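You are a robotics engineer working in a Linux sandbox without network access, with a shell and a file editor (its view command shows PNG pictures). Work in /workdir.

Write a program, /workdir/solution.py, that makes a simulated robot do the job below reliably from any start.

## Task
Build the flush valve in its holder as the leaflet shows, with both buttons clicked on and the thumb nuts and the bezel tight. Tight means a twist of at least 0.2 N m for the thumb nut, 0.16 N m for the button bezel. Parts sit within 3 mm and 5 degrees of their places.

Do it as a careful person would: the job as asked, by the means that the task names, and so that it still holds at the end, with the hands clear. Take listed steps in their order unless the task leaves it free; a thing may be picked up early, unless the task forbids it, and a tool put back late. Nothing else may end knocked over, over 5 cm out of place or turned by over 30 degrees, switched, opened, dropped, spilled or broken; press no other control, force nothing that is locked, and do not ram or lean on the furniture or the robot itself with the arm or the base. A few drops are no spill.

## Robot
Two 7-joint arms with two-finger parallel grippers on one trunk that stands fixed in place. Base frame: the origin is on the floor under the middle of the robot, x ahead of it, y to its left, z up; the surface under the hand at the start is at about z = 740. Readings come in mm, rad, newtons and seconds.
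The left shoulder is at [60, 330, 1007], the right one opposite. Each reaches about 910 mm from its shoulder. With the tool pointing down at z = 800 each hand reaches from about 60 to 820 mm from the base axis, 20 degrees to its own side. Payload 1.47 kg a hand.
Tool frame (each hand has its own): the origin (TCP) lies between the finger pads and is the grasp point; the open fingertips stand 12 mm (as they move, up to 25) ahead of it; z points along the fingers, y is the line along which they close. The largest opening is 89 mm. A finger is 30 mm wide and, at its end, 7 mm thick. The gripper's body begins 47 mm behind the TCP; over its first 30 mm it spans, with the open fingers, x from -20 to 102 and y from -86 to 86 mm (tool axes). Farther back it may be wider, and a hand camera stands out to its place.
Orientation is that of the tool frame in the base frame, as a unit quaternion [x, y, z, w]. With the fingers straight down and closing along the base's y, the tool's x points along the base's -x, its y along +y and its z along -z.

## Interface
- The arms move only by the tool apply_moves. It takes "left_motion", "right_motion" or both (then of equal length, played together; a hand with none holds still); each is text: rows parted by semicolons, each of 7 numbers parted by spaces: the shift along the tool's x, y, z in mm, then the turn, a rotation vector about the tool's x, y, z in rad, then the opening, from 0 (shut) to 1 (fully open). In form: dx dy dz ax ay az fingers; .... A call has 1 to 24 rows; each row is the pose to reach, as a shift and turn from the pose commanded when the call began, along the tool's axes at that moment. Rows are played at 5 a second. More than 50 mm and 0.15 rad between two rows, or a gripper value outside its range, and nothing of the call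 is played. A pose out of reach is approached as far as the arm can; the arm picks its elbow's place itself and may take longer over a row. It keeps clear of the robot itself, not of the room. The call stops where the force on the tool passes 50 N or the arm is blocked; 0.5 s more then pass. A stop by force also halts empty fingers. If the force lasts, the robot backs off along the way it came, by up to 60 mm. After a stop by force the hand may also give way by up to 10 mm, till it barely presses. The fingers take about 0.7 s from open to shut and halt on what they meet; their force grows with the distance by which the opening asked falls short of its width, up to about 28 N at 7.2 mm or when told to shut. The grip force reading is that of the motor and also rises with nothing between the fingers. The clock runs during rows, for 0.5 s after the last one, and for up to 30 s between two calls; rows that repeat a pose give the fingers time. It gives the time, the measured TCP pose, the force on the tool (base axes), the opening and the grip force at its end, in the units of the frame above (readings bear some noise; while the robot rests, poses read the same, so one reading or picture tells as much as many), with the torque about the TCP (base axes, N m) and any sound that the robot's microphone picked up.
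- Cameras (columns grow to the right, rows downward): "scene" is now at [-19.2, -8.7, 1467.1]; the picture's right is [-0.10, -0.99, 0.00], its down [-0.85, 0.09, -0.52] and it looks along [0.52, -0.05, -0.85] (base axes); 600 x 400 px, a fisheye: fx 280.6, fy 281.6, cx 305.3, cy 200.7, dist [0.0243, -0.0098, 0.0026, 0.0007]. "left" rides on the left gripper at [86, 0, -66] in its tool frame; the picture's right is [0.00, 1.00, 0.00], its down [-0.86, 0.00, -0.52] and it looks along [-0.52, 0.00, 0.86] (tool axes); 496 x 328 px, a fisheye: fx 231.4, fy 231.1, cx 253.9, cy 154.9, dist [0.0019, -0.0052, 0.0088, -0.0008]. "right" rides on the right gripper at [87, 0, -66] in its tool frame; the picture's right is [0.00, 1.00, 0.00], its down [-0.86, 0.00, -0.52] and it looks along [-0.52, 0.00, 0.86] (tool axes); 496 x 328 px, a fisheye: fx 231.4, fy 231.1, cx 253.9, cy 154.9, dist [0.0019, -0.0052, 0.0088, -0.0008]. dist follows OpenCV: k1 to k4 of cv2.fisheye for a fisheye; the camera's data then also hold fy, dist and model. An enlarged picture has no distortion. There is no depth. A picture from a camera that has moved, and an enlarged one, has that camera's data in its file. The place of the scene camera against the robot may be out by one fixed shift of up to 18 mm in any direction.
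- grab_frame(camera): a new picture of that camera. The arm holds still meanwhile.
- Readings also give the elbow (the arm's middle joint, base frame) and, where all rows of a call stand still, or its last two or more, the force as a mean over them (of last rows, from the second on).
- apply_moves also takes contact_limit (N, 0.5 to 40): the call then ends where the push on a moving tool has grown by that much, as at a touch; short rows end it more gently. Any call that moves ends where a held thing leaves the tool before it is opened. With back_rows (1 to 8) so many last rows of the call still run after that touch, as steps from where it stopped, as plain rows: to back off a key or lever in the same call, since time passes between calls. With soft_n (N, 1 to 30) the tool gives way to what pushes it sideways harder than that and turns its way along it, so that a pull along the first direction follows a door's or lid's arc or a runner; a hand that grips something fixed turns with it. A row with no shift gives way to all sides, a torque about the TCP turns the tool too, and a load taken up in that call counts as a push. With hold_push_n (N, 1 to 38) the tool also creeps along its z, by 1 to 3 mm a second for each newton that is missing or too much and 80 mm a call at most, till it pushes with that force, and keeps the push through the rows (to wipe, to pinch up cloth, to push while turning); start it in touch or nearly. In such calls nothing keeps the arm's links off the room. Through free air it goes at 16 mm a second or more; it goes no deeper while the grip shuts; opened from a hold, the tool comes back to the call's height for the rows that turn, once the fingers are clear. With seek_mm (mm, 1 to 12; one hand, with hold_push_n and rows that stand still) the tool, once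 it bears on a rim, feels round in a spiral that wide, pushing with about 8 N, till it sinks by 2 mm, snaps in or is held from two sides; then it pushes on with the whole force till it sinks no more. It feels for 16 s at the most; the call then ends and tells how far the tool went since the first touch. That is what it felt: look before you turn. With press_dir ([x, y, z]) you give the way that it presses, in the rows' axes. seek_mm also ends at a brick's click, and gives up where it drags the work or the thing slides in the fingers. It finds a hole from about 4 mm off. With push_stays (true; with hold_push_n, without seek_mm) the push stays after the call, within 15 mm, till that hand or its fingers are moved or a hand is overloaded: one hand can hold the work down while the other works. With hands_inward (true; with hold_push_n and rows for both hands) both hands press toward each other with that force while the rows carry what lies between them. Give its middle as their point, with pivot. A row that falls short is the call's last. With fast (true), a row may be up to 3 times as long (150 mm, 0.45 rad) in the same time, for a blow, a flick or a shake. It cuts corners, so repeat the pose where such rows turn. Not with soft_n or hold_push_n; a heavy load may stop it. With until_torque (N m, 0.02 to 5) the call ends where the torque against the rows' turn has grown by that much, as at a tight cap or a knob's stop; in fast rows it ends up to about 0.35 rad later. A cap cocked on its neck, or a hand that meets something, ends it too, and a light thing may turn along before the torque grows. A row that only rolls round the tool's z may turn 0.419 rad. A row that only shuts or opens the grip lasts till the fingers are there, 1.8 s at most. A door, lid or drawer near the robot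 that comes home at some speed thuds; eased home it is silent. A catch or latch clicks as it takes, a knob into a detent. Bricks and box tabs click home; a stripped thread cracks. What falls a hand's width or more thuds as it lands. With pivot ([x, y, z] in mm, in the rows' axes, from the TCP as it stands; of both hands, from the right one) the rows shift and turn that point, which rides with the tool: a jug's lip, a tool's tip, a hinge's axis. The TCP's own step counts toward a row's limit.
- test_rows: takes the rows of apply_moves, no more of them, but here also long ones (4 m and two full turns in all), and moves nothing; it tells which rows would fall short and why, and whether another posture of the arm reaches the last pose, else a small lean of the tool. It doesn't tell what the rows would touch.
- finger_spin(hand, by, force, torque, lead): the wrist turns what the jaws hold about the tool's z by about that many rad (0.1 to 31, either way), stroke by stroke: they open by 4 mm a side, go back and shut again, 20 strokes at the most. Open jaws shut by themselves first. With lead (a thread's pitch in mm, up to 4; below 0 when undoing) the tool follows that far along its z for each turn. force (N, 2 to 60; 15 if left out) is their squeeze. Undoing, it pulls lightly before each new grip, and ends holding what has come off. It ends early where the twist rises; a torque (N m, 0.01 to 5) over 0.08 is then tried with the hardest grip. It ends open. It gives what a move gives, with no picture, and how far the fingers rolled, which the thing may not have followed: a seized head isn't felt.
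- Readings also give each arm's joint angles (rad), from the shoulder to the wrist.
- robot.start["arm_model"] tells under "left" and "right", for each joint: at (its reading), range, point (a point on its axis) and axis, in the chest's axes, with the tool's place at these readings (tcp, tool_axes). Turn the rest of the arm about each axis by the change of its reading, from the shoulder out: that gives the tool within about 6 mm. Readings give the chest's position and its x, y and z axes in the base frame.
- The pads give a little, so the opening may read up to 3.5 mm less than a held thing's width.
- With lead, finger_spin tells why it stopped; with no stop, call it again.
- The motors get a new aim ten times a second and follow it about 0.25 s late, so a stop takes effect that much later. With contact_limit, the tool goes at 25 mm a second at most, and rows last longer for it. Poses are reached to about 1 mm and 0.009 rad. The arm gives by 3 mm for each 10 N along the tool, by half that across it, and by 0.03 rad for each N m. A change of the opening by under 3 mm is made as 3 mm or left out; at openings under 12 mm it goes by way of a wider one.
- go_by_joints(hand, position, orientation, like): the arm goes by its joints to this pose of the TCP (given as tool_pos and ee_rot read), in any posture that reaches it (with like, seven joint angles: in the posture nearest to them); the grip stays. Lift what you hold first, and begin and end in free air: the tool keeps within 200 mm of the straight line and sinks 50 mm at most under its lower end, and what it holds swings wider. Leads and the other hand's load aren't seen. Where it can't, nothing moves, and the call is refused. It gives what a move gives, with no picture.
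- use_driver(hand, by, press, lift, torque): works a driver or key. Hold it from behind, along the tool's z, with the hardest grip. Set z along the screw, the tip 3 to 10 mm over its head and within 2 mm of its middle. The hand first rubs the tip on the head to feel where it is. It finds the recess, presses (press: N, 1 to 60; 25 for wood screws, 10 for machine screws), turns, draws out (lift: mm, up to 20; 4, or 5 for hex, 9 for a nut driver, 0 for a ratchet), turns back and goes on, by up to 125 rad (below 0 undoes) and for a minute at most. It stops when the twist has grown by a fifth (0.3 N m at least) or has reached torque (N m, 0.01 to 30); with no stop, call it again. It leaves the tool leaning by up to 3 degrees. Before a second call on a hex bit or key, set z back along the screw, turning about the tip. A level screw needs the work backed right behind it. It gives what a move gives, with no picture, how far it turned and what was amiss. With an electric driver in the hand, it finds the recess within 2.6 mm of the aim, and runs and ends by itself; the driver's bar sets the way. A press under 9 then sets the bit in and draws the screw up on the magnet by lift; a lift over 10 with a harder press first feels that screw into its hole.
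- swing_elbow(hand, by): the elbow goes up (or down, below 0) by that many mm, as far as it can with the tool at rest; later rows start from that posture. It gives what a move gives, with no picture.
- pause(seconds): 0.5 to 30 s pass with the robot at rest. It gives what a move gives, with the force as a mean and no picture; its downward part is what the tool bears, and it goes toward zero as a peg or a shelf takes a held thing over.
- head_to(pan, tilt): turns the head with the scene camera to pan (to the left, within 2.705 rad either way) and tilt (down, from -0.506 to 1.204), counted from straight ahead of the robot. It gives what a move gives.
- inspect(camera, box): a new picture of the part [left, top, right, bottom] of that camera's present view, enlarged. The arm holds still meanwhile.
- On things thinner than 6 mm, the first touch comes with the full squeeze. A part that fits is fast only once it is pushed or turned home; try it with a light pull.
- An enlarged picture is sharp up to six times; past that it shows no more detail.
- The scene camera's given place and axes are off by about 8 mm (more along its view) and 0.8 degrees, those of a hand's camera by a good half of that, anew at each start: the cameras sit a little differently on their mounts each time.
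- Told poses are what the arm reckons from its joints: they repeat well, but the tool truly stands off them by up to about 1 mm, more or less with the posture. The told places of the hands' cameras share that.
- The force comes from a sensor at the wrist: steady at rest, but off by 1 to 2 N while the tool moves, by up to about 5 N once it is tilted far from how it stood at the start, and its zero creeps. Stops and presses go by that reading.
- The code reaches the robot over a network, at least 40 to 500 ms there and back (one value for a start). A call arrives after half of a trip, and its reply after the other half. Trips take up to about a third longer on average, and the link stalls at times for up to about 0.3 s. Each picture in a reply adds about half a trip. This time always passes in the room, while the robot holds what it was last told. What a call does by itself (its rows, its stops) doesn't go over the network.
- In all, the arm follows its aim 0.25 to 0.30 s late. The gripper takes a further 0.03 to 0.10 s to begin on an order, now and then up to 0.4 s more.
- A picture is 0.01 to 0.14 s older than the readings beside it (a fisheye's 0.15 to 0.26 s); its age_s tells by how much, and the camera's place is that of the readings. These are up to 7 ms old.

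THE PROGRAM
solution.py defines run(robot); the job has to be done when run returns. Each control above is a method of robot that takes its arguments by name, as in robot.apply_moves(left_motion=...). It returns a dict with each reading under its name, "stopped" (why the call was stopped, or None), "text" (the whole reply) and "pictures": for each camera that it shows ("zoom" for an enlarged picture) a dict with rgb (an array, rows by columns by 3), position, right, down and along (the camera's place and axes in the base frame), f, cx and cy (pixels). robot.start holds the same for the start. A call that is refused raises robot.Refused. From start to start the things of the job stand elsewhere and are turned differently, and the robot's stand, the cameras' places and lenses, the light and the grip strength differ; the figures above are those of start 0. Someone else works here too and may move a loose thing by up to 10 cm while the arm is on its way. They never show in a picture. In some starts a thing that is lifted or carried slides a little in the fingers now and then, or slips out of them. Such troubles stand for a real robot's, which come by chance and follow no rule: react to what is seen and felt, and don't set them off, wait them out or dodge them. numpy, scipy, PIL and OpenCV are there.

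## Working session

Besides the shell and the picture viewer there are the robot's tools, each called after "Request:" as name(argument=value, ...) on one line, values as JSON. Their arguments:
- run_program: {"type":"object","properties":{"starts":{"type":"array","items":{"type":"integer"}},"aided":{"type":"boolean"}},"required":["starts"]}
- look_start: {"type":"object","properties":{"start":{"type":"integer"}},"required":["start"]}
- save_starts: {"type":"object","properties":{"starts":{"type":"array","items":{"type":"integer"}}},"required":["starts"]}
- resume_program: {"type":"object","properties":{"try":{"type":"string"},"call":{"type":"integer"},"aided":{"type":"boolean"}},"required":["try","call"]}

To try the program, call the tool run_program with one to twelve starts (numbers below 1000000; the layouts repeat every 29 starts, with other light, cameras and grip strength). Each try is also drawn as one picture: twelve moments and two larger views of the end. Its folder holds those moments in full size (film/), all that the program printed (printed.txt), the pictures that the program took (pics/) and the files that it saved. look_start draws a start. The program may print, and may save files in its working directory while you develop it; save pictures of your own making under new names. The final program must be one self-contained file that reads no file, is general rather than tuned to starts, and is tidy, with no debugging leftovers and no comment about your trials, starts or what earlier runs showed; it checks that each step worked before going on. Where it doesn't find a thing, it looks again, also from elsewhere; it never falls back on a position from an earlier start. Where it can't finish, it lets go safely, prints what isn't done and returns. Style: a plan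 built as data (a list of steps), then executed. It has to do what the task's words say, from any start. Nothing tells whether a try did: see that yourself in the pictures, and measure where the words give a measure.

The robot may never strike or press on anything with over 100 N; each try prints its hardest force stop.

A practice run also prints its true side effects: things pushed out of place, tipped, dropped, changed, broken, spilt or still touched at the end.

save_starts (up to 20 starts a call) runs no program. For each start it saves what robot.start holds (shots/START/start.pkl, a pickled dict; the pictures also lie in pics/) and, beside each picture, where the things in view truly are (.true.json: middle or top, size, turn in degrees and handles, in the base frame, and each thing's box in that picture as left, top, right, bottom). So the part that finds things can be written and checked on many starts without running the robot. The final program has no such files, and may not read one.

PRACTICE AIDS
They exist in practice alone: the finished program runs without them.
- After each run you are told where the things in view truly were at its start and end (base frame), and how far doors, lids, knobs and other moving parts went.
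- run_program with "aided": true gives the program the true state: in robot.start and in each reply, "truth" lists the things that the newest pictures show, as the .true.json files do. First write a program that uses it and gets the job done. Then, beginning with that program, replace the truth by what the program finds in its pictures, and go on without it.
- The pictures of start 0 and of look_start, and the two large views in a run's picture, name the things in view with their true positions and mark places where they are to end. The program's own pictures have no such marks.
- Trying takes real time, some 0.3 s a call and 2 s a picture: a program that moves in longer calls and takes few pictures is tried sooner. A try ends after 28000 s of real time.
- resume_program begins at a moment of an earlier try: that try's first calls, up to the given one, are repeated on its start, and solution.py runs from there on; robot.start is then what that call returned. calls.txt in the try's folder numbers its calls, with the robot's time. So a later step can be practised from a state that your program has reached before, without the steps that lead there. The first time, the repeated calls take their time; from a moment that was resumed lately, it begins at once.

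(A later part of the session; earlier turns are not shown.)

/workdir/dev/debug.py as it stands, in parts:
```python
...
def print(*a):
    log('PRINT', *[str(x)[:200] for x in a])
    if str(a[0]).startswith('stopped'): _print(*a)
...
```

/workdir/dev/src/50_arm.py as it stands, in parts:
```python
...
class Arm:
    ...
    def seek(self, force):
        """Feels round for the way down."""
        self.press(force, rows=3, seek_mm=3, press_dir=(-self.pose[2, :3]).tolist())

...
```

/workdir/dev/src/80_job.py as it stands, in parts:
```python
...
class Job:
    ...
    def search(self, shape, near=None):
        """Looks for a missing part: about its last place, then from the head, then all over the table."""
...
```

Request:
run_program(starts=[0,2,7,10,12,13,14,15,16,6], aided=true)

```text
start 0: the program ran to its end; ended at 1621 s after 801 calls; force stops 0; side effects: none; picture: runs/040_start0/film.png
truly, at the start (base frame, mm): valve seal middle [436.0, 218.0, 748.0], turned 138.0 degrees; overflow tube middle [662.0, 234.0, 789.0], turned -7.0 degrees; large float middle [573.0, 275.0, 753.0], turned 86.0 degrees; float collar middle [553.0, 161.0, 747.0], turned 123.0 degrees; small float middle [724.0, 34.0, 751.0], turned 97.0 degrees; float collar middle [578.0, 352.0, 747.0], turned 17.0 degrees; column spacer middle [683.0, 101.0, 790.0], turned -64.0 degrees; push rod middle [565.0, -266.0, 763.0], turned -90.0 degrees; column spacer middle [683.0, -153.0, 790.0], turned 174.0 degrees; push rod middle [565.0, -314.0, 763.0], turned -90.0 degrees; valve bridge middle [496.0, -42.0, 755.0], turned -99.0 degrees; thumb nut middle [631.0, -218.0, 747.0], turned -66.0 degrees; thumb nut middle [734.0, -110.0, 747.0], turned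 -101.0 degrees; small flush button middle [513.0, -218.0, 749.0], turned -94.0 degrees; large flush button middle [497.0, -333.0, 752.0], turned 127.0 degrees; button bezel middle [704.0, -393.0, 756.0], turned 129.0 degrees
truly, at the end (base frame, mm): valve seal middle [595.0, 1.0, 790.0], turned 124.0 degrees; overflow tube middle [594.0, 1.0, 835.0], turned -12.0 degrees; large float middle [593.0, 1.0, 805.0], turned 62.0 degrees; float collar middle [594.0, 1.0, 825.0], turned 108.0 degrees; small float middle [594.0, 1.0, 844.0], turned 102.0 degrees; float collar middle [594.0, 1.0, 862.0], turned -11.0 degrees; column spacer middle [595.0, 62.0, 826.0], turned -80.0 degrees; push rod middle [594.0, 11.0, 907.0], turned -61.0 degrees; column spacer middle [596.0, -72.0, 826.0], turned -167.0 degrees; push rod middle [595.0, -12.0, 907.0], turned -28.0 degrees; valve bridge middle [595.0, -5.0, 891.0], turned -90.0 degrees; thumb nut middle [596.0, -72.0, 892.0], turned -62.0 degrees; thumb nut middle [594.0, 62.0, 892.0], turned -67.0 degrees; small flush button middle [595.0, 12.0, 919.0], turned -89.0 degrees; large flush button middle [595.0, -10.0, 919.0], turned -90.0 degrees; button bezel middle [595.0, 0.0, 912.0], turned 162.0 degrees

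start 2: the program ran to its end; ended at 1372 s after 760 calls; force stops 0; side effects: none; picture: runs/040_start2/film.png
truly, at the start (base frame, mm): valve seal middle [429.0, -53.0, 748.0], turned 3.0 degrees; overflow tube middle [763.0, 130.0, 789.0], turned 60.0 degrees; large float middle [670.0, 169.0, 753.0], turned -87.0 degrees; float collar middle [702.0, 5.0, 747.0], turned -163.0 degrees; small float middle [625.0, 385.0, 751.0], turned 167.0 degrees; float collar middle [602.0, 243.0, 747.0], turned 121.0 degrees; column spacer middle [753.0, -259.0, 790.0], turned 64.0 degrees; push rod middle [565.0, -266.0, 763.0], turned -90.0 degrees; column spacer middle [449.0, -422.0, 790.0], turned -16.0 degrees; push rod middle [565.0, -314.0, 763.0], turned -90.0 degrees; valve bridge middle [466.0, 98.0, 755.0], turned 59.0 degrees; thumb nut middle [639.0, -182.0, 747.0], turned 171.0 degrees; thumb nut middle [505.0, -307.0, 747.0], turned -151.0 degrees; small flush button middle [525.0, -140.0, 749.0], turned -87.0 degrees; large flush button middle [753.0, -381.0, 752.0], turned 99.0 degrees; button bezel middle [819.0, -152.0, 756.0], turned 10.0 degrees
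truly, at the end (base frame, mm): valve seal middle [594.0, 0.0, 790.0], turned 22.0 degrees; overflow tube middle [595.0, 0.0, 835.0], turned 47.0 degrees; large float middle [595.0, 0.0, 805.0], turned -100.0 degrees; float collar middle [595.0, 0.0, 825.0], turned -130.0 degrees; small float middle [595.0, 1.0, 844.0], turned 141.0 degrees; float collar middle [594.0, 0.0, 862.0], turned 109.0 degrees; column spacer middle [593.0, 62.0, 826.0], turned 92.0 degrees; column spacer middle [595.0, -72.0, 826.0], turned 29.0 degrees; push rod middle [595.0, -12.0, 907.0], turned -32.0 degrees; valve bridge middle [594.0, -5.0, 891.0], turned -89.0 degrees; thumb nut middle [594.0, 62.0, 892.0], turned -172.0 degrees; thumb nut middle [596.0, -72.0, 892.0], turned -131.0 degrees; small flush button middle [594.0, 13.0, 919.0], turned -85.0 degrees; large flush button middle [594.0, -9.0, 919.0], turned -87.0 degrees; button bezel middle [594.0, 0.0, 912.0], turned 29.0 degrees

start 7: the program ran to its end; ended at 1660 s after 765 calls; force stops 0; side effects: none; picture: runs/040_start7/film.png
truly, at the start (base frame, mm): valve seal middle [641.0, 200.0, 748.0], turned -147.0 degrees; overflow tube middle [625.0, -96.0, 789.0], turned 103.0 degrees; large float middle [763.0, 381.0, 753.0], turned -24.0 degrees; float collar middle [611.0, 388.0, 747.0], turned -178.0 degrees; small float middle [483.0, 249.0, 751.0], turned 134.0 degrees; float collar middle [764.0, 117.0, 747.0], turned -173.0 degrees; column spacer middle [535.0, -185.0, 790.0], turned -156.0 degrees; column spacer middle [559.0, -359.0, 790.0], turned -81.0 degrees; valve bridge middle [521.0, 113.0, 755.0], turned 121.0 degrees; thumb nut middle [730.0, -106.0, 747.0], turned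 17.0 degrees; thumb nut middle [826.0, -289.0, 747.0], turned -118.0 degrees; small flush button middle [458.0, -226.0, 749.0], turned 55.0 degrees; large flush button middle [506.0, -122.0, 752.0], turned 33.0 degrees; button bezel middle [693.0, -173.0, 756.0], turned -2.0 degrees; valve base middle [645.0, 45.0, 822.0], turned -90.0 degrees
truly, at the end (base frame, mm): valve seal middle [644.0, 50.0, 790.0], turned -158.0 degrees; overflow tube middle [645.0, 50.0, 835.0], turned 118.0 degrees; large float middle [644.0, 50.0, 805.0], turned -24.0 degrees; float collar middle [645.0, 51.0, 863.0], turned 157.0 degrees; small float middle [645.0, 51.0, 844.0], turned 117.0 degrees; float collar middle [645.0, 50.0, 826.0], turned 174.0 degrees; column spacer middle [645.0, 112.0, 826.0], turned -126.0 degrees; column spacer middle [646.0, -22.0, 826.0], turned -61.0 degrees; valve bridge middle [645.0, 46.0, 891.0], turned -89.0 degrees; thumb nut middle [644.0, 112.0, 892.0], turned 35.0 degrees; thumb nut middle [646.0, -22.0, 892.0], turned -99.0 degrees; small flush button middle [644.0, 63.0, 919.0], turned -95.0 degrees; large flush button middle [645.0, 41.0, 919.0], turned -92.0 degrees; button bezel middle [644.0, 51.0, 912.0], turned 14.0 degrees

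start 10: the program ran to its end; ended at 1466 s after 757 calls; force stops 0; side effects: none; picture: runs/040_start10/film.png
truly, at the start (base frame, mm): valve seal middle [687.0, 81.0, 748.0], turned -70.0 degrees; overflow tube middle [551.0, 89.0, 789.0], turned 41.0 degrees; large float middle [519.0, 358.0, 753.0], turned 141.0 degrees; float collar middle [589.0, 265.0, 747.0], turned 65.0 degrees; small float middle [635.0, 187.0, 751.0], turned -117.0 degrees; float collar middle [787.0, -91.0, 747.0], turned 32.0 degrees; column spacer middle [489.0, -173.0, 790.0], turned -8.0 degrees; push rod middle [565.0, -316.0, 763.0], turned -90.0 degrees; column spacer middle [526.0, -90.0, 790.0], turned 106.0 degrees; push rod middle [565.0, -364.0, 763.0], turned -90.0 degrees; valve bridge middle [686.0, -247.0, 755.0], turned 71.0 degrees; thumb nut middle [414.0, -13.0, 747.0], turned -31.0 degrees; thumb nut middle [499.0, -250.0, 747.0], turned -153.0 degrees; small flush button middle [533.0, -426.0, 749.0], turned 15.0 degrees; large flush button middle [665.0, -419.0, 752.0], turned -100.0 degrees; button bezel middle [572.0, -514.0, 756.0], turned 55.0 degrees
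truly, at the end (base frame, mm): valve seal middle [595.0, -51.0, 790.0], turned -82.0 degrees; overflow tube middle [595.0, -50.0, 835.0], turned 28.0 degrees; large float middle [595.0, -50.0, 805.0], turned 99.0 degrees; float collar middle [595.0, -50.0, 862.0], turned 28.0 degrees; small float middle [595.0, -50.0, 844.0], turned -130.0 degrees; float collar middle [595.0, -50.0, 825.0], turned 64.0 degrees; column spacer middle [596.0, -123.0, 826.0], turned -3.0 degrees; push rod middle [594.0, -39.0, 907.0], turned -58.0 degrees; column spacer middle [594.0, 11.0, 826.0], turned 124.0 degrees; push rod middle [595.0, -63.0, 907.0], turned -11.0 degrees; valve bridge middle [595.0, -55.0, 891.0], turned -90.0 degrees; thumb nut middle [595.0, 11.0, 892.0], turned -41.0 degrees; thumb nut middle [596.0, -123.0, 892.0], turned -149.0 degrees; small flush button middle [595.0, -38.0, 919.0], turned -87.0 degrees; large flush button middle [595.0, -60.0, 919.0], turned -87.0 degrees; button bezel middle [595.0, -50.0, 912.0], turned 101.0 degrees

start 12: the program ran to its end; ended at 8123 s after 1529 calls; force stops 0; side effects: none; picture: runs/040_start12/film.png
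truly, at the start (base frame, mm): valve seal middle [566.0, 153.0, 748.0], turned -26.0 degrees; overflow tube middle [776.0, 29.0, 789.0], turned -155.0 degrees; large float middle [655.0, 246.0, 753.0], turned 114.0 degrees; float collar middle [458.0, 152.0, 747.0], turned 168.0 degrees; small float middle [475.0, 235.0, 751.0], turned 122.0 degrees; float collar middle [618.0, 324.0, 747.0], turned 142.0 degrees; column spacer middle [512.0, -244.0, 790.0], turned 153.0 degrees; push rod middle [565.0, -266.0, 763.0], turned -90.0 degrees; column spacer middle [560.0, -136.0, 790.0], turned -114.0 degrees; push rod middle [565.0, -314.0, 763.0], turned -90.0 degrees; valve bridge middle [434.0, 11.0, 755.0], turned 106.0 degrees; thumb nut middle [430.0, -117.0, 747.0], turned -71.0 degrees; thumb nut middle [616.0, -230.0, 747.0], turned 161.0 degrees; small flush button middle [411.0, -298.0, 749.0], turned 86.0 degrees; large flush button middle [839.0, -301.0, 752.0], turned 178.0 degrees; button bezel middle [762.0, -270.0, 756.0], turned -78.0 degrees
truly, at the end (base frame, mm): valve seal middle [594.0, 0.0, 790.0], turned -38.0 degrees; overflow tube middle [594.0, 0.0, 835.0], turned -141.0 degrees; large float middle [593.0, 0.0, 805.0], turned 119.0 degrees; float collar middle [594.0, 0.0, 825.0], turned 161.0 degrees; small float middle [594.0, -1.0, 844.0], turned 117.0 degrees; float collar middle [594.0, -1.0, 862.0], turned 107.0 degrees; column spacer middle [594.0, -72.0, 826.0], turned 172.0 degrees; push rod middle [595.0, 11.0, 907.0], turned -60.0 degrees; column spacer middle [595.0, 61.0, 826.0], turned -97.0 degrees; push rod middle [594.0, -12.0, 907.0], turned -17.0 degrees; valve bridge middle [594.0, -5.0, 891.0], turned -91.0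 degrees; thumb nut middle [596.0, 62.0, 892.0], turned -63.0 degrees; thumb nut middle [594.0, -72.0, 892.0], turned 170.0 degrees; small flush button middle [595.0, 11.0, 919.0], turned -93.0 degrees; large flush button middle [594.0, -10.0, 919.0], turned -93.0 degrees; button bezel middle [594.0, -2.0, 923.0], turned 81.0 degrees
stopped: too much went wrong in trying to tighten the bezel

start 13: the program ran to its end; ended at 1458 s after 811 calls; force stops 0; side effects: none; picture: runs/040_start13/film.png
truly, at the start (base frame, mm): valve seal middle [508.0, 57.0, 748.0], turned -106.0 degrees; overflow tube middle [578.0, 333.0, 789.0], turned 82.0 degrees; large float middle [516.0, 144.0, 753.0], turned 170.0 degrees; float collar middle [708.0, -8.0, 747.0], turned 60.0 degrees; small float middle [600.0, 94.0, 751.0], turned 131.0 degrees; float collar middle [611.0, 241.0, 747.0], turned 16.0 degrees; column spacer middle [689.0, -117.0, 790.0], turned 76.0 degrees; push rod middle [565.0, -316.0, 763.0], turned -90.0 degrees; column spacer middle [793.0, -255.0, 790.0], turned 17.0 degrees; push rod middle [565.0, -364.0, 763.0], turned -90.0 degrees; valve bridge middle [427.0, 10.0, 755.0], turned -92.0 degrees; thumb nut middle [559.0, -242.0, 747.0], turned 150.0 degrees; thumb nut middle [598.0, -431.0, 747.0], turned 54.0 degrees; small flush button middle [720.0, -213.0, 749.0], turned 114.0 degrees; large flush button middle [592.0, -186.0, 752.0], turned 92.0 degrees; button bezel middle [507.0, -411.0, 756.0], turned 110.0 degrees
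truly, at the end (base frame, mm): valve seal middle [594.0, -51.0, 790.0], turned -107.0 degrees; overflow tube middle [593.0, -51.0, 835.0], turned 53.0 degrees; large float middle [593.0, -50.0, 805.0], turned 157.0 degrees; float collar middle [593.0, -50.0, 825.0], turned 75.0 degrees; small float middle [594.0, -51.0, 844.0], turned 119.0 degrees; float collar middle [594.0, -50.0, 862.0], turned -11.0 degrees; column spacer middle [594.0, 11.0, 826.0], turned 81.0 degrees; push rod middle [594.0, -38.0, 907.0], turned -61.0 degrees; column spacer middle [596.0, -123.0, 826.0], turned 32.0 degrees; push rod middle [594.0, -63.0, 907.0], turned -15.0 degrees; valve bridge middle [594.0, -55.0, 891.0], turned -89.0 degrees; thumb nut middle [594.0, 11.0, 892.0], turned 169.0 degrees; thumb nut middle [596.0, -123.0, 892.0], turned 73.0 degrees; small flush button middle [594.0, -38.0, 919.0], turned -93.0 degrees; large flush button middle [594.0, -60.0, 919.0], turned -90.0 degrees; button bezel middle [594.0, -50.0, 912.0], turned 156.0 degrees

start 14: the program ran to its end; ended at 1448 s after 803 calls; force stops 0; side effects: none; picture: runs/040_start14/film.png
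truly, at the start (base frame, mm): valve seal middle [365.0, 110.0, 748.0], turned -58.0 degrees; overflow tube middle [489.0, 220.0, 789.0], turned -32.0 degrees; large float middle [460.0, 369.0, 753.0], turned -77.0 degrees; float collar middle [631.0, 97.0, 747.0], turned -180.0 degrees; small float middle [549.0, 309.0, 751.0], turned 166.0 degrees; float collar middle [660.0, 14.0, 747.0], turned -154.0 degrees; column spacer middle [592.0, -143.0, 790.0], turned -146.0 degrees; push rod middle [515.0, -216.0, 763.0], turned -90.0 degrees; column spacer middle [656.0, -74.0, 790.0], turned 98.0 degrees; push rod middle [515.0, -264.0, 763.0], turned -90.0 degrees; valve bridge middle [450.0, -44.0, 755.0], turned -100.0 degrees; thumb nut middle [471.0, 135.0, 747.0], turned 40.0 degrees; thumb nut middle [377.0, -37.0, 747.0], turned 155.0 degrees; small flush button middle [457.0, -333.0, 749.0], turned -86.0 degrees; large flush button middle [427.0, -210.0, 752.0], turned -135.0 degrees; button bezel middle [694.0, -391.0, 756.0], turned 125.0 degrees
truly, at the end (base frame, mm): valve seal middle [544.0, 50.0, 790.0], turned -69.0 degrees; overflow tube middle [545.0, 50.0, 835.0], turned -45.0 degrees; large float middle [545.0, 50.0, 805.0], turned -105.0 degrees; float collar middle [545.0, 50.0, 825.0], turned 154.0 degrees; small float middle [545.0, 50.0, 844.0], turned 141.0 degrees; float collar middle [545.0, 50.0, 862.0], turned -151.0 degrees; column spacer middle [546.0, -23.0, 826.0], turned -132.0 degrees; push rod middle [545.0, 61.0, 907.0], turned -61.0 degrees; column spacer middle [545.0, 111.0, 826.0], turned 116.0 degrees; push rod middle [545.0, 37.0, 907.0], turned -26.0 degrees; valve bridge middle [545.0, 44.0, 891.0], turned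 -90.0 degrees; thumb nut middle [546.0, -22.0, 892.0], turned 14.0 degrees; thumb nut middle [544.0, 112.0, 892.0], turned 144.0 degrees; small flush button middle [545.0, 61.0, 919.0], turned -84.0 degrees; large flush button middle [545.0, 40.0, 919.0], turned -87.0 degrees; button bezel middle [545.0, 49.0, 912.0], turned 172.0 degrees

start 15: the program ran to its end; ended at 625 s after 270 calls; force stops 0; side effects: none; picture: runs/040_start15/film.png
truly, at the start (base frame, mm): valve seal middle [625.0, 225.0, 748.0], turned 154.0 degrees; overflow tube middle [377.0, 355.0, 789.0], turned 82.0 degrees; large float middle [464.0, 446.0, 753.0], turned -94.0 degrees; float collar middle [716.0, 55.0, 747.0], turned 153.0 degrees; small float middle [494.0, 190.0, 751.0], turned 138.0 degrees; float collar middle [384.0, 220.0, 747.0], turned 29.0 degrees; column spacer middle [488.0, -134.0, 790.0], turned -43.0 degrees; column spacer middle [707.0, -171.0, 790.0], turned 65.0 degrees; push rod middle [515.0, -264.0, 763.0], turned -90.0 degrees; valve bridge middle [428.0, 39.0, 755.0], turned -62.0 degrees; thumb nut middle [580.0, -278.0, 747.0], turned 68.0 degrees; thumb nut middle [635.0, 103.0, 747.0], turned 43.0 degrees; small flush button middle [363.0, -263.0, 749.0], turned -177.0 degrees; large flush button middle [675.0, -276.0, 752.0], turned -77.0 degrees; button bezel middle [713.0, -379.0, 756.0], turned -116.0 degrees; valve base middle [545.0, 45.0, 822.0], turned -90.0 degrees
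truly, at the end (base frame, mm): valve seal middle [544.0, 49.0, 790.0], turned 121.0 degrees; overflow tube middle [544.0, 50.0, 835.0], turned 49.0 degrees; large float middle [544.0, 50.0, 805.0], turned -138.0 degrees; float collar middle [705.0, 60.0, 759.0], turned -145.0 degrees; small float middle [494.0, 190.0, 751.0], turned 138.0 degrees; float collar middle [384.0, 220.0, 747.0], turned 29.0 degrees; column spacer middle [488.0, -134.0, 790.0], turned -43.0 degrees; push rod middle [515.0, -216.0, 763.0], turned -90.0 degrees; column spacer middle [707.0, -171.0, 790.0], turned 65.0 degrees; push rod middle [515.0, -264.0, 763.0], turned -90.0 degrees; valve bridge middle [428.0, 39.0, 755.0], turned -62.0 degrees; thumb nut middle [580.0, -278.0, 747.0], turned 68.0 degrees; thumb nut middle [362.0, -82.0, 747.0], turned 15.0 degrees; small flush button middle [363.0, -263.0, 749.0], turned -177.0 degrees; large flush button middle [675.0, -276.0, 752.0], turned -77.0 degrees; button bezel middle [713.0, -379.0, 756.0], turned -116.0 degrees
stopped: too much went wrong in trying to put the first collar on the tube

start 16: the program ran to its end; ended at 2001 s after 1110 calls; force stops 0; side effects: none; picture: runs/040_start16/film.png
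truly, at the start (base frame, mm): valve seal middle [435.0, 488.0, 748.0], turned 29.0 degrees; overflow tube middle [550.0, 478.0, 789.0], turned 57.0 degrees; large float middle [518.0, 371.0, 753.0], turned -29.0 degrees; float collar middle [656.0, 299.0, 747.0], turned -102.0 degrees; small float middle [557.0, 271.0, 751.0], turned -105.0 degrees; float collar middle [670.0, 90.0, 747.0], turned -1.0 degrees; column spacer middle [595.0, -271.0, 790.0], turned -97.0 degrees; push rod middle [565.0, -166.0, 763.0], turned -90.0 degrees; column spacer middle [674.0, -68.0, 790.0], turned -96.0 degrees; push rod middle [565.0, -214.0, 763.0], turned -90.0 degrees; valve bridge middle [470.0, -67.0, 755.0], turned 166.0 degrees; thumb nut middle [745.0, -106.0, 747.0], turned -103.0 degrees; thumb nut middle [610.0, -52.0, 747.0], turned 35.0 degrees; small flush button middle [431.0, -151.0, 749.0], turned 173.0 degrees; large flush button middle [481.0, -265.0, 752.0], turned -92.0 degrees; button bezel middle [809.0, 1.0, 756.0], turned -24.0 degrees
truly, at the end (base frame, mm): valve seal middle [595.0, 100.0, 790.0], turned -29.0 degrees; overflow tube middle [596.0, 100.0, 835.0], turned 17.0 degrees; large float middle [596.0, 100.0, 805.0], turned -55.0 degrees; float collar middle [597.0, 100.0, 862.0], turned -119.0 degrees; small float middle [597.0, 100.0, 844.0], turned -120.0 degrees; float collar middle [597.0, 100.0, 825.0], turned -25.0 degrees; column spacer middle [596.0, 28.0, 826.0], turned 171.0 degrees; push rod middle [595.0, 112.0, 907.0], turned -63.0 degrees; column spacer middle [594.0, 162.0, 826.0], turned -82.0 degrees; push rod middle [595.0, 88.0, 907.0], turned -91.0 degrees; valve bridge middle [595.0, 95.0, 891.0], turned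 -89.0 degrees; thumb nut middle [596.0, 28.0, 892.0], turned -99.0 degrees; thumb nut middle [594.0, 162.0, 892.0], turned 24.0 degrees; small flush button middle [595.0, 112.0, 919.0], turned -90.0 degrees; large flush button middle [595.0, 91.0, 919.0], turned -91.0 degrees; button bezel middle [595.0, 100.0, 912.0], turned -5.0 degrees

start 6: the program ran to its end; ended at 1636 s after 797 calls; force stops 0; side effects: none; picture: runs/040_start6/film.png
truly, at the start (base frame, mm): valve seal middle [632.0, 218.0, 748.0], turned 67.0 degrees; overflow tube middle [444.0, 387.0, 789.0], turned -170.0 degrees; large float middle [493.0, 215.0, 753.0], turned -59.0 degrees; float collar middle [739.0, 278.0, 747.0], turned 124.0 degrees; small float middle [569.0, 367.0, 751.0], turned 34.0 degrees; float collar middle [645.0, 134.0, 747.0], turned 14.0 degrees; column spacer middle [447.0, -196.0, 790.0], turned 149.0 degrees; push rod middle [565.0, -266.0, 763.0], turned -90.0 degrees; column spacer middle [726.0, -11.0, 790.0], turned -48.0 degrees; push rod middle [565.0, -314.0, 763.0], turned -90.0 degrees; valve bridge middle [467.0, -75.0, 755.0], turned -119.0 degrees; thumb nut middle [471.0, -269.0, 747.0], turned 5.0 degrees; thumb nut middle [669.0, -265.0, 747.0], turned 39.0 degrees; small flush button middle [611.0, -275.0, 749.0], turned 46.0 degrees; large flush button middle [717.0, -90.0, 752.0], turned 104.0 degrees; button bezel middle [594.0, -159.0, 756.0], turned 89.0 degrees
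truly, at the end (base frame, mm): valve seal middle [595.0, 0.0, 790.0], turned 58.0 degrees; overflow tube middle [595.0, 0.0, 835.0], turned 142.0 degrees; large float middle [595.0, 0.0, 805.0], turned -75.0 degrees; float collar middle [595.0, 0.0, 862.0], turned 128.0 degrees; small float middle [595.0, 0.0, 844.0], turned 7.0 degrees; float collar middle [595.0, 0.0, 825.0], turned 47.0 degrees; column spacer middle [596.0, -72.0, 826.0], turned 165.0 degrees; push rod middle [595.0, 12.0, 907.0], turned -57.0 degrees; column spacer middle [594.0, 62.0, 826.0], turned -45.0 degrees; push rod middle [596.0, -12.0, 907.0], turned -28.0 degrees; valve bridge middle [595.0, -5.0, 891.0], turned -89.0 degrees; thumb nut middle [596.0, -72.0, 892.0], turned 7.0 degrees; thumb nut middle [594.0, 62.0, 892.0], turned 58.0 degrees; small flush button middle [595.0, 12.0, 919.0], turned -85.0 degrees; large flush button middle [595.0, -9.0, 919.0], turned -86.0 degrees; button bezel middle [595.0, 0.0, 912.0], turned 166.0 degrees
```

```bash
cd /workdir; cat > dev/odd.sh <<'E'
# only the steps with something unusual
python /workdir/dev/sm.py "$@" | grep -E "^==|SEARCH|STUCK|REFUSED|CRASH|held\(|seek.*seek|sNone|\[[0-9]+ [a-zA-Z]" | cut -c1-${W:-420}
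E
bash dev/odd.sh 040
```

```text
== 040_start0
5@149: R0 [161 the float collar has moved] L0 seek ok s2.0/.94
19@628: R0> L60> [683 the left arm fell short of a pose] L0 ok s1.9/.94
== 040_start10
17@552: R0 [563 the large flush button has moved] R0 ok s-0.7/.99
== 040_start12
3@79: R30 [99 the overflow tube has slipped out of the fingers] SEARCH(100) R30 ok s0.1/.94
7@256: L0 [267 the float collar has moved] L0 ok s2.1/.90
19@677: R60> [698 the small flush button has slipped out of the fingers] SEARCH(699) R60> L0 ok s2.3/.97
21@791: R0 thud [812 the button bezel has slipped out of the fingers] sNone/.00 SEARCH(820) R30 seek seek STUCK(863) seek seek STUCK(875) seek seek STUCK(887) seek seek STUCK(899) [900 the button bezel does not go on] R0 seek seek STUCK(943) seek seek STUCK(955) seek seek STUCK(967) seek seek STUCK(979) [980 the button bezel does not go on] L0 seek seek STUCK(1027) seek seek STUCK(1039) seek seek STUCK(1051) seek see
22@1160: s-5.3/.86 spin spin spin spin spin spin spin spin spin s7.4/.73 [1191 the button bezel is not tight on its seat] s6.6/.72 spin spin spin spin spin spin spin spin spin s7.4/.78 [1225 the button bezel is not tight on its seat] s-8.6/.74 spin spin spin spin spin spin spin spin spin s-6.8/.78 [1256 the button bezel is not tight on its seat] s7.9/.71 spin spin spin spin spin spin spin spin spin s-6.7/.71 [1284 th
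== 040_start13
19@637: R0> L60> [694 the left arm fell short of a pose] R0 ok s1.9/.92
== 040_start14
3@80: L0 [92 the overflow tube has moved] L0 ok s0.2/.87
11@386: L45> held(407 r0.98 d4) R0 ok s2.1/.98
19@672: L60> held(694 r0.96 d4) L0 ok s0.6/.97
== 040_start15
5@147: L0 thud [167 the float collar has slipped out of the fingers] sNone/.00 SEARCH(177) SEARCH(190) [194 PRINT no move float collar] [198 PRINT no move float collar] L0> [224 PRINT no move float collar] [229 PRINT no move float collar] [229 no hand has a way to take the float collar] [229 PRINT no move float collar] [233 PRINT no move float collar] [233 no hand has a way to take the float collar] [233 PRINT no mov
== 040_start16
9@296: R0 thud [314 the column spacer has slipped out of the fingers] sNone/.00 SEARCH(324) L30> L60> [378 the column spacer has slipped out of the fingers] SEARCH(379) R0> R60> R0 ok s-1.8/.88
15@625: L0 held(648 r0.68 d15) held(652 r0.88 d20) ok s1.0/.00
19@774: L0> L60> held(822 r0.95 d8) L0 ok s1.9/.97
21@878: L30 [893 the left arm was stopped on its way] L30 [909 the left arm fell short of a pose] L30 [925 the left arm fell short of a pose] L30 [941 the left arm was stopped on its way] L30 [957 the left arm was stopped on its way] L30 [973 the left arm was stopped on its way] L30 [989 the left arm fell short of a pose] L30 [1005 the left arm fell short of a pose] L30 [1021 the left arm was stopped on its way] L30 
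== 040_start2
== 040_start6
2@41: L0 [52 the valve seal has moved] L0 seek ok s0.3/.88
5@163: L0 seek seek STUCK(198) held(201 r0.89 d5) ok s0.0/.83
19@618: R15> L60> [674 the left arm fell short of a pose] L0 seek ok s1.5/.89
== 040_start7
5@150: L15 [159 the float collar has moved] L0 ok s1.5/.92
19@615: R60> REFUSED(643) [643 row 1 steps farther than a row can; nothing moved] held(649 r0.94 d8) L0 ok s1.8/.94
```

```bash
cd /workdir; for d in runs/040*; do echo $d $(tail -1 $d/log.txt); done; grep STEP runs/040_start12/log.txt | tail -6;  grep STEP runs/040_start2/log.txt | awk '{printf "%s:%s ",$4,$NF}'; echo; grep -A22 "STEP 21" runs/040_start16/log.txt | cut -c1-330; awk '$1>=886 && $1<=895' runs/040_start16/moves.txt | cut -c1-170
```

```text
runs/040_start0 801 1621 END real 2467
runs/040_start10 757 1466 END real 2280
runs/040_start12 1529 8123 END real 21732
runs/040_start13 811 1458 END real 2394
runs/040_start14 803 1448 END real 2411
runs/040_start15 270 624 END real 659
runs/040_start16 1110 2001 END real 3003
runs/040_start2 760 1372 END real 2150
runs/040_start6 797 1636 END real 2594
runs/040_start7 765 1660 END real 2310
 660  1250 STEP 18 click the button on real 1862
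 677  1276 STEP 19 put the small button on its rod real 1917
 775  1409 STEP 20 click the button on real 2020
 791  1434 STEP 21 put the bezel over the buttons real 2069
1160  2401 STEP 22 tighten the bezel real 5556
1528  8118 STEP 99 let go and take the hands clear
0:1 1:82 2:84 3:156 4:188 5:223 6:271 7:313 8:385 9:438 10:501 11:533 12:591 13:1056 14:1086 15:1513 16:1548 17:1588 18:1635 19:1700 20:1807 21:1864 22:1898 99:clear 
 878  1615 STEP 21 put the bezel over the buttons real 2256
 879  1615   choose left [804.2   3.5 777.7] h-30 t30.0 w56/70 -> [590.9 102.8 940.2] h-30 t30.0 cost 5.6 FINAL 0.4s
 882  1619   refresh button bezel [810.    2.3 740. ] rot[ 0.  0. -0.] r0.83 truth [809.0, 1.0, 756.0] y-24.0 t0 z740.0
 883  1619   choose left [805.7   4.8 777.7] h-30 t30.0 w56/70 -> [590.9 102.8 940.2] h-30 t30.0 cost 5.7 FINAL 0.6s
 883  1619 TAKE L30
 887  1624   spot button bezel [810.    1.6 740. ] rot[ 0.  0. -0.] r0.81
 891  1630   spot button bezel [809.6   1.5 740. ] rot[-0.  0.  0.] r0.89
 893  1633     apply_moves {} | [808.9, 3.6, 786.7] F [-0.2, -0.2, 0.5] w 70.7 stopped in row 1 (left hand): the arm was blocked (hand on something outside); the commanded pose is now the measured one []
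 893  1633 PRINT put the bezel over the buttons: the left arm was stopped on its way
 895  1635   choose left [805.3   4.  777.7] h-30 t30.0 w56/70 -> [590.9 102.8 940.2] h-30 t30.0 cost 5.7 FINAL 0.4s
 898  1638   refresh button bezel [810.3   2.3 740. ] rot[0. 0. 0.] r0.86 truth [809.0, 1.0, 756.0] y-24.0 t0 z740.0
 899  1638   choose left [806.    4.8 777.7] h-30 t30.0 w56/70 -> [590.9 102.8 940.2] h-30 t30.0 cost 5.7 FINAL 0.5s
 899  1638 TAKE L30
 903  1644   spot button bezel [809.8   1.2 740. ] rot[0. 0. 0.] r0.86
 907  1650   spot button bezel [809.8   1.5 740. ] rot[-0.  0.  0.] r0.89
 909  1652 PRINT put the bezel over the buttons: the left arm fell short of a pose
 911  1654   choose left [805.4   4.  777.7] h-30 t30.0 w56/70 -> [590.9 102.8 940.2] h-30 t30.0 cost 5.7 FINAL 0.4s
 914  1658   refresh button bezel [810.4   1.7 740. ] rot[ 0.  0. -0.] r0.78 truth [809.0, 1.0, 756.0] y-24.0 t0 z740.0
 915  1658   choose left [806.1   4.2 777.7] h-30 t30.0 w56/70 -> [590.9 102.8 940.2] h-30 t30.0 cost 5.7 FINAL 0.6s
 915  1658 TAKE L30
 919  1662   spot button bezel [809.9   1.6 740. ] rot[ 0.  0. -0.] r0.84
 923  1668   spot button bezel [809.7   1.5 740. ] rot[-0.  0.  0.] r0.85
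 925  1670 PRINT put the bezel over the buttons: the left arm fell short of a pose
 888 l n1 aim [805.7   4.2 808.3] h-30 t30.0 got [806.    3.5 806.5] h-30 t29.9 F[-0.2, -0.1, 0.9] w70.7/70.5 [ 0.3  1.2  0.3  0.9 -0.2  0.6 -0. ]
 889 l n8 aim [805.7   4.2 777.7] h-30 t30.0 got [807.8   3.6 786. ] h-30 t30.7 F[-0.1, -0.1, 0.8] w70.7/70.5 {'contact_limit': 6.0}[ 0.3  1.2  0.2  0.9 -0.2  0.5 -0. ]
 892 l n1 aim [805.3   4.  777.7] h-30 t30.0 got [808.8   3.5 787.5] h-30 t31.0 F[0.5, 0.0, 0.6] w70.7/70.5 [ 0.3  1.2  0.2  0.9 -0.2  0.5 -0. ]
 893 l n1 aim [805.3   4.  777.7] h-30 t30.0 got [808.9   3.6 786.7] h-30 t30.8 F[-0.2, -0.2, 0.5] w70.7/70.5 [ 0.3  1.2  0.2  0.9 -0.2  0.5 -0. ]
 894 l n9 aim [808.9   3.6 916.7] h-30 t30.8 got [809.    3.8 915. ] h-30 t30.5 F[-0.2, 0.0, 0.3] w70.7/70.5 [ 0.3  1.   0.3  0.9 -0.2  0.7 -0.1]
```

```bash
cd /workdir; for x in "0 683" "13 694" "6 674" "7 643"; do set -- $x; echo == $1; awk -v c=$2 '$1>=c-22 && $1<=c' runs/040_start$1/log.txt | grep -E "choose|apply|REFUSED" | cut -c1-330 | tail -3; awk -v c=$2 '$1>=c-3 && $1<=c+2' runs/040_start$1/moves.txt | sed 's/F\[[^]]*\]//' | cut -c1-170; done
```

```text
== 0
 668  1336   choose left [443.7  15.3 768. ] h239 t60.0 w41/55 -> [434.9 -21.1 772.4] h-90 t-30.0 cost 11.1 STOP 4.2s
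 682  1360     apply_moves {} | [436.0, -17.6, 840.9] F [0.0, -1.1, 0.0] w 41.2  ['left hand out of reach, approached as far as the arm can: row 14 (row 14: joint 1 at its end (1 is at the shoulder); short by 5.0 mm and 0.157 rad)']
 683  1361     apply_moves {} | [436.0, -17.6, 840.8] F [0.2, -0.9, 0.1] w 41.2  ['left hand out of reach, approached as far as the arm can: row 1 (row 1: joint 1 at its end (1 is at the shoulder); short by 2.0 mm and 0.07 rad)']
 680 l n3 aim [444.7  15.  776. ] h239 t59.7 got [444.6  14.7 776.5] h239 t59.7  w41.2/33.1 [ 2.3 -1.6 -1.8  2.  -0.6  0.9 -1.5]
 681 l n3 aim [444.6  14.7 816.5] h239 t59.7 got [444.4  15.2 816.7] h239 t59.7  w41.2/33.1 [ 2.3 -1.5 -1.8  2.  -0.6  0.9 -1.4]
 682 l n16 aim [435.  -21.1 842.8] h-90 t-30.3 got [436.  -17.6 840.9] h267 t-22.5  w41.2/33.1 [ 3.1 -1.3 -1.6  1.6 -1.3  1.9 -0.1]
 683 l n2 aim [435.  -21.1 842.8] h-90 t-30.3 got [436.  -17.6 840.8] h267 t-22.3  w41.2/33.1 [ 3.1 -1.3 -1.6  1.6 -1.3  1.9 -0.1]
 684 l n9 aim [436.  -17.6 970.8] h267 t-22.3 got [437.5 -16.3 877.5] h268 t-22.2  w41.2/33.1 [ 3.1 -1.2 -1.6  1.6 -1.3  2.  -0.1]
== 13
 679  1203   choose left [443.8  -3.8 768. ] h242 t60.0 w41/55 -> [435.9 -41.2 772.4] h270 t-30.0 cost 11.0 STOP 4.2s
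 693  1223     apply_moves {} | [436.0, -35.6, 839.0] F [0.6, 0.1, 0.2] w 41.2  ['left hand out of reach, approached as far as the arm can: row 13 (row 13: joint 1 at its end (1 is at the shoulder); short by 4.0 mm and 0.105 rad)']
 694  1224     apply_moves {} | [436.3, -35.3, 838.9] F [0.3, 0.0, 0.4] w 41.2  ['left hand out of reach, approached as far as the arm can: row 1 (row 1: joint 1 at its end (1 is at the shoulder); short by 3.0 mm and 0.105 rad)']
 691 l n3 aim [443.2  -3.5 776.7] h243 t59.9 got [443.2  -3.6 776.8] h243 t59.9  w41.2/33.1 [ 2.3 -1.5 -1.9  2.  -0.6  0.8 -1.4]
 692 l n3 aim [443.2  -3.6 816.8] h243 t59.9 got [443.1  -3.1 816.6] h243 t60.0  w41.2/33.1 [ 2.3 -1.5 -1.8  2.1 -0.6  0.8 -1.4]
 693 l n16 aim [435.7 -41.8 842.2] h270 t-30.1 got [436.  -35.6 839. ] h267 t-18.5  w41.2/33.1 [ 3.1 -1.3 -1.6  1.6 -1.3  1.9 -0.1]
 694 l n2 aim [435.7 -41.8 842.2] h270 t-30.1 got [436.3 -35.3 838.9] h266 t-18.3  w41.2/33.1 [ 3.1 -1.3 -1.6  1.6 -1.3  1.9 -0.1]
 695 l n9 aim [436.3 -35.3 968.9] h266 t-18.3 got [437.9 -33.9 875.7] h267 t-18.2  w41.2/33.1 [ 3.1 -1.2 -1.6  1.6 -1.3  1.9 -0.1]
== 6
 659  1335   choose left [444.   14.4 768. ] h240 t60.0 w41/55 -> [434.6 -21.1 772.4] h-90 t-30.0 cost 11.0 STOP 4.3s
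 673  1359     apply_moves {} | [436.3, -19.2, 839.9] F [0.1, -0.3, -0.2] w 41.2  ['left hand out of reach, approached as far as the arm can: row 14 (row 14: joint 1 at its end (1 is at the shoulder); short by 4.0 mm and 0.157 rad)']
 674  1360     apply_moves {} | [437.0, -17.8, 839.8] F [0.5, -0.7, -0.4] w 41.2  ['left hand out of reach, approached as far as the arm can: row 1 (row 1: joint 1 at its end (1 is at the shoulder); short by 3.0 mm and 0.07 rad)']
 671 l n3 aim [445.3  14.6 777.3] h240 t59.9 got [445.1  14.6 777.2] h240 t59.8  w41.2/33.1 [ 2.3 -1.7 -1.8  2.  -0.7  0.9 -1.4]
 672 l n3 aim [445.1  14.6 817.2] h240 t59.8 got [444.7  14.4 816.8] h240 t59.8  w41.2/33.1 [ 2.3 -1.6 -1.8  2.  -0.7  1.  -1.4]
 673 l n16 aim [434.7 -22.4 842.6] h270 t-30.1 got [436.3 -19.2 839.9] h267 t-21.9  w41.2/33.1 [ 3.1 -1.2 -1.6  1.6 -1.3  1.9 -0.1]
 674 l n2 aim [434.7 -22.4 842.6] h270 t-30.1 got [437.  -17.8 839.8] h267 t-22.0  w41.2/33.1 [ 3.1 -1.3 -1.6  1.6 -1.3  1.9 -0.1]
 675 l n9 aim [437.  -17.8 969.8] h267 t-22.0 got [438.5 -16.8 876.7] h268 t-21.9  w41.2/33.1 [ 3.1 -1.2 -1.6  1.6 -1.2  1.9 -0.1]
== 7
 642  1377     apply_moves {'contact_limit': 4} | [494.9, 0.7, 843.3] F [-0.3, 0.2, 0.6] w 41.2  ['right hand out of reach, approached as far as the arm can: row 1 (row 1: joint 1 at its end (1 is at the shoulder); short by 34.0 mm and 0.017 rad)']
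 643  1377    REFUSED apply_moves apply_moves was refused: row 1 steps farther than a row can; nothing moved
 643  1377 PRINT put the small button on its rod: apply_moves was refused: row 1 steps farther than a row can; nothing moved
 640 r n10 aim [496.   -0.8 797.5] h-60 t-31.9 got [494.9   0.7 843.3] h-60 t-29.9  w41.2/33.1 {'contact_limit': 6.0}[ 3.1 -1.5 -1.5  1.1  2.  -1.4 -1.1]
 643 r n48 aim [496.   -0.8 771.5] h-60 t-31.9 got [494.9   0.7 843.3] h-60 t-29.9  w41.2/33.1 {'contact_limit': 4}[ 3.1 -1.5 -1.5  1.1  2.  -1.4 -1.1]
 644 r n9 aim [494.9   0.7 972.5] h-60 t-29.9 got [494.9   0.7 843.3] h-60 t-29.9  w41.2/33.1 [ 3.1 -1.5 -1.5  1.1  2.  -1.4 -1.1]
```

```bash
cd /workdir; python - <<'E'
import glob,re,numpy as np
for d in sorted(glob.glob('runs/040*/')+glob.glob('runs/03[89]*/')):
    M={}
    for l in open(d+'moves.txt'): M[int(l[:4])]=l
    L=open(d+'log.txt').read().split('\n')
    for i,l in enumerate(L):
        if re.search(r'TAKE [LR](60|45)',l):
            c=int(l[:4]); ch=[x for x in L[:i] if 'choose' in x][-1]
            m=re.search(r'choose (\w+) \[(.*?)\] h(\S+) t(\S+) .*-> \[(.*?)\] h(\S+) t(\S+)',ch); s=1 if m[1]=='left' else -1
            def w(p,h):
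                p=np.array(p.split(),float); return '%d/%+d'%(np.hypot(p[0]-60,p[1]-330*s),s*((float(h)-np.degrees(np.arctan2(p[1]-330*s,p[0]-60))+180)%360-180))
            ks=[k for k in sorted(M) if k>c]; f=[k for k in ks if 'contact_limit' in M[k]]
            j=lambda k: re.sub(r'\s+',' ',M[k][M[k].rindex('['):].strip())
            print(d[5:-1].replace('_start','/'),m[1][0],w(m[2],m[3]),m[4][:2],j(f[0]),'>',w(m[5],m[6]),m[7][:3],j(f[1]) if len(f)>1 and f[1]-f[0]<15 else '')
E
```

```text
038/4 l 484/-84 60 [ 2.2 -1.7 -1.8 2. -0.7 1. -1.4] > 443/+90 -30 
038/4 l 485/-83 60 [ 2.2 -1.7 -1.8 2. -0.7 1. -1.4] > 633/-94 -30 
038/4 l 485/-83 60 [ 2.2 -1.7 -1.8 2. -0.7 1. -1.4] > 633/-94 -30 
038/4 l 485/-83 60 [ 2.2 -1.7 -1.8 2. -0.7 1. -1.4] > 633/-94 -30 
038/4 l 485/-83 60 [ 2.2 -1.7 -1.8 2. -0.7 1. -1.4] > 633/-94 -30 
038/4 l 486/-84 60 [ 2.2 -1.7 -1.8 2. -0.7 1. -1.4] > 454/-55 -30 [ 3. -0.8 -2. 1.9 -1. 1.5 -0.2]
038/4 r 554/-49 60 [-0.5 1. 1.1 2.1 1.1 0.2 -2.5] > 525/-45 -30 [ 0.8 0.7 0.1 1.5 -0.4 1.4 -0.5]
039/9 r 661/-57 60 [-0.4 1.8 1.4 1.6 -0.9 0.6 -1.1] > 600/-56 -30 [ 0.4 1.2 0.8 1. -1.1 1.8 -0.5]
040/0 l 496/-81 60 [ 2.3 -1.6 -1.9 2. -0.6 0.9 -1.5] > 513/-46 -30 
040/10 r 465/-27 60 [ 1.5 -1.2 -2.2 2.7 -0.3 -0.7 -1.3] > 481/+97 -30 [ 2.9 -1.2 -1.9 1.5 2.5 -1. -1.2]
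040/12 r 351/-83 60 [-0.1 0.5 -0.4 2.4 1.1 1.3 -2.9] > 494/+98 -30 
040/12 r 483/+44 60 [-0.9 -1.3 2.1 2.5 0.6 -0.1 1.2] > 510/-47 -30 [-1.9 -0.7 2.6 1.6 -0. 1.3 -0.7]
040/13 l 508/-76 60 [ 2.3 -1.6 -1.9 2. -0.6 0.8 -1.5] > 528/-45 -30 
040/14 l 444/+26 45 [ 0.8 0.2 -0.2 2.5 -2.3 0.4 2.8] > 409/+39 45. [ 0.9 0.1 -0.1 2.6 -1.7 0.5 2.4]
040/14 l 756/-27 60 [ 0.3 1.3 1. 1.5 0.5 -0.2 -1.7] > 464/-44 -30 [ 1. 0.5 -0.2 1.9 -0.2 1.1 -0.5]
040/16 l 463/-91 60 [ 0.2 0.7 -0.2 1.9 1. 1.4 -2.7] > 473/-23 -30 
040/16 r 489/-11 60 [-1.1 -0.8 2. 2.6 2.8 1.1 -2.3] > 556/-27 -30 [-1.7 -1.1 2. 1. 0.6 1.8 -0.8]
040/16 l 435/-93 60 [-0.6 0.8 0.7 2. 0.5 1.1 -2.4] > 487/-50 -30 [ 0.6 0.8 0.4 1.5 -0.6 1.5 -0.3]
040/2 l 497/-81 60 [-0.1 0.7 0.5 2. 0.8 1. -2.5] > 514/-46 -30 [ 0.8 0.7 0.1 1.6 -0.4 1.3 -0.5]
040/6 l 497/-80 60 [ 2.3 -1.7 -1.8 2. -0.7 0.9 -1.4] > 513/-46 -30 
040/7 r 396/-42 60 [ 1.5 -1.2 -2. 2.8 0.1 -0.2 -1.9] > 546/+97 -30 [ 3.1 -1.5 -1.5 1.1 2. -1.4 -1.1]
```

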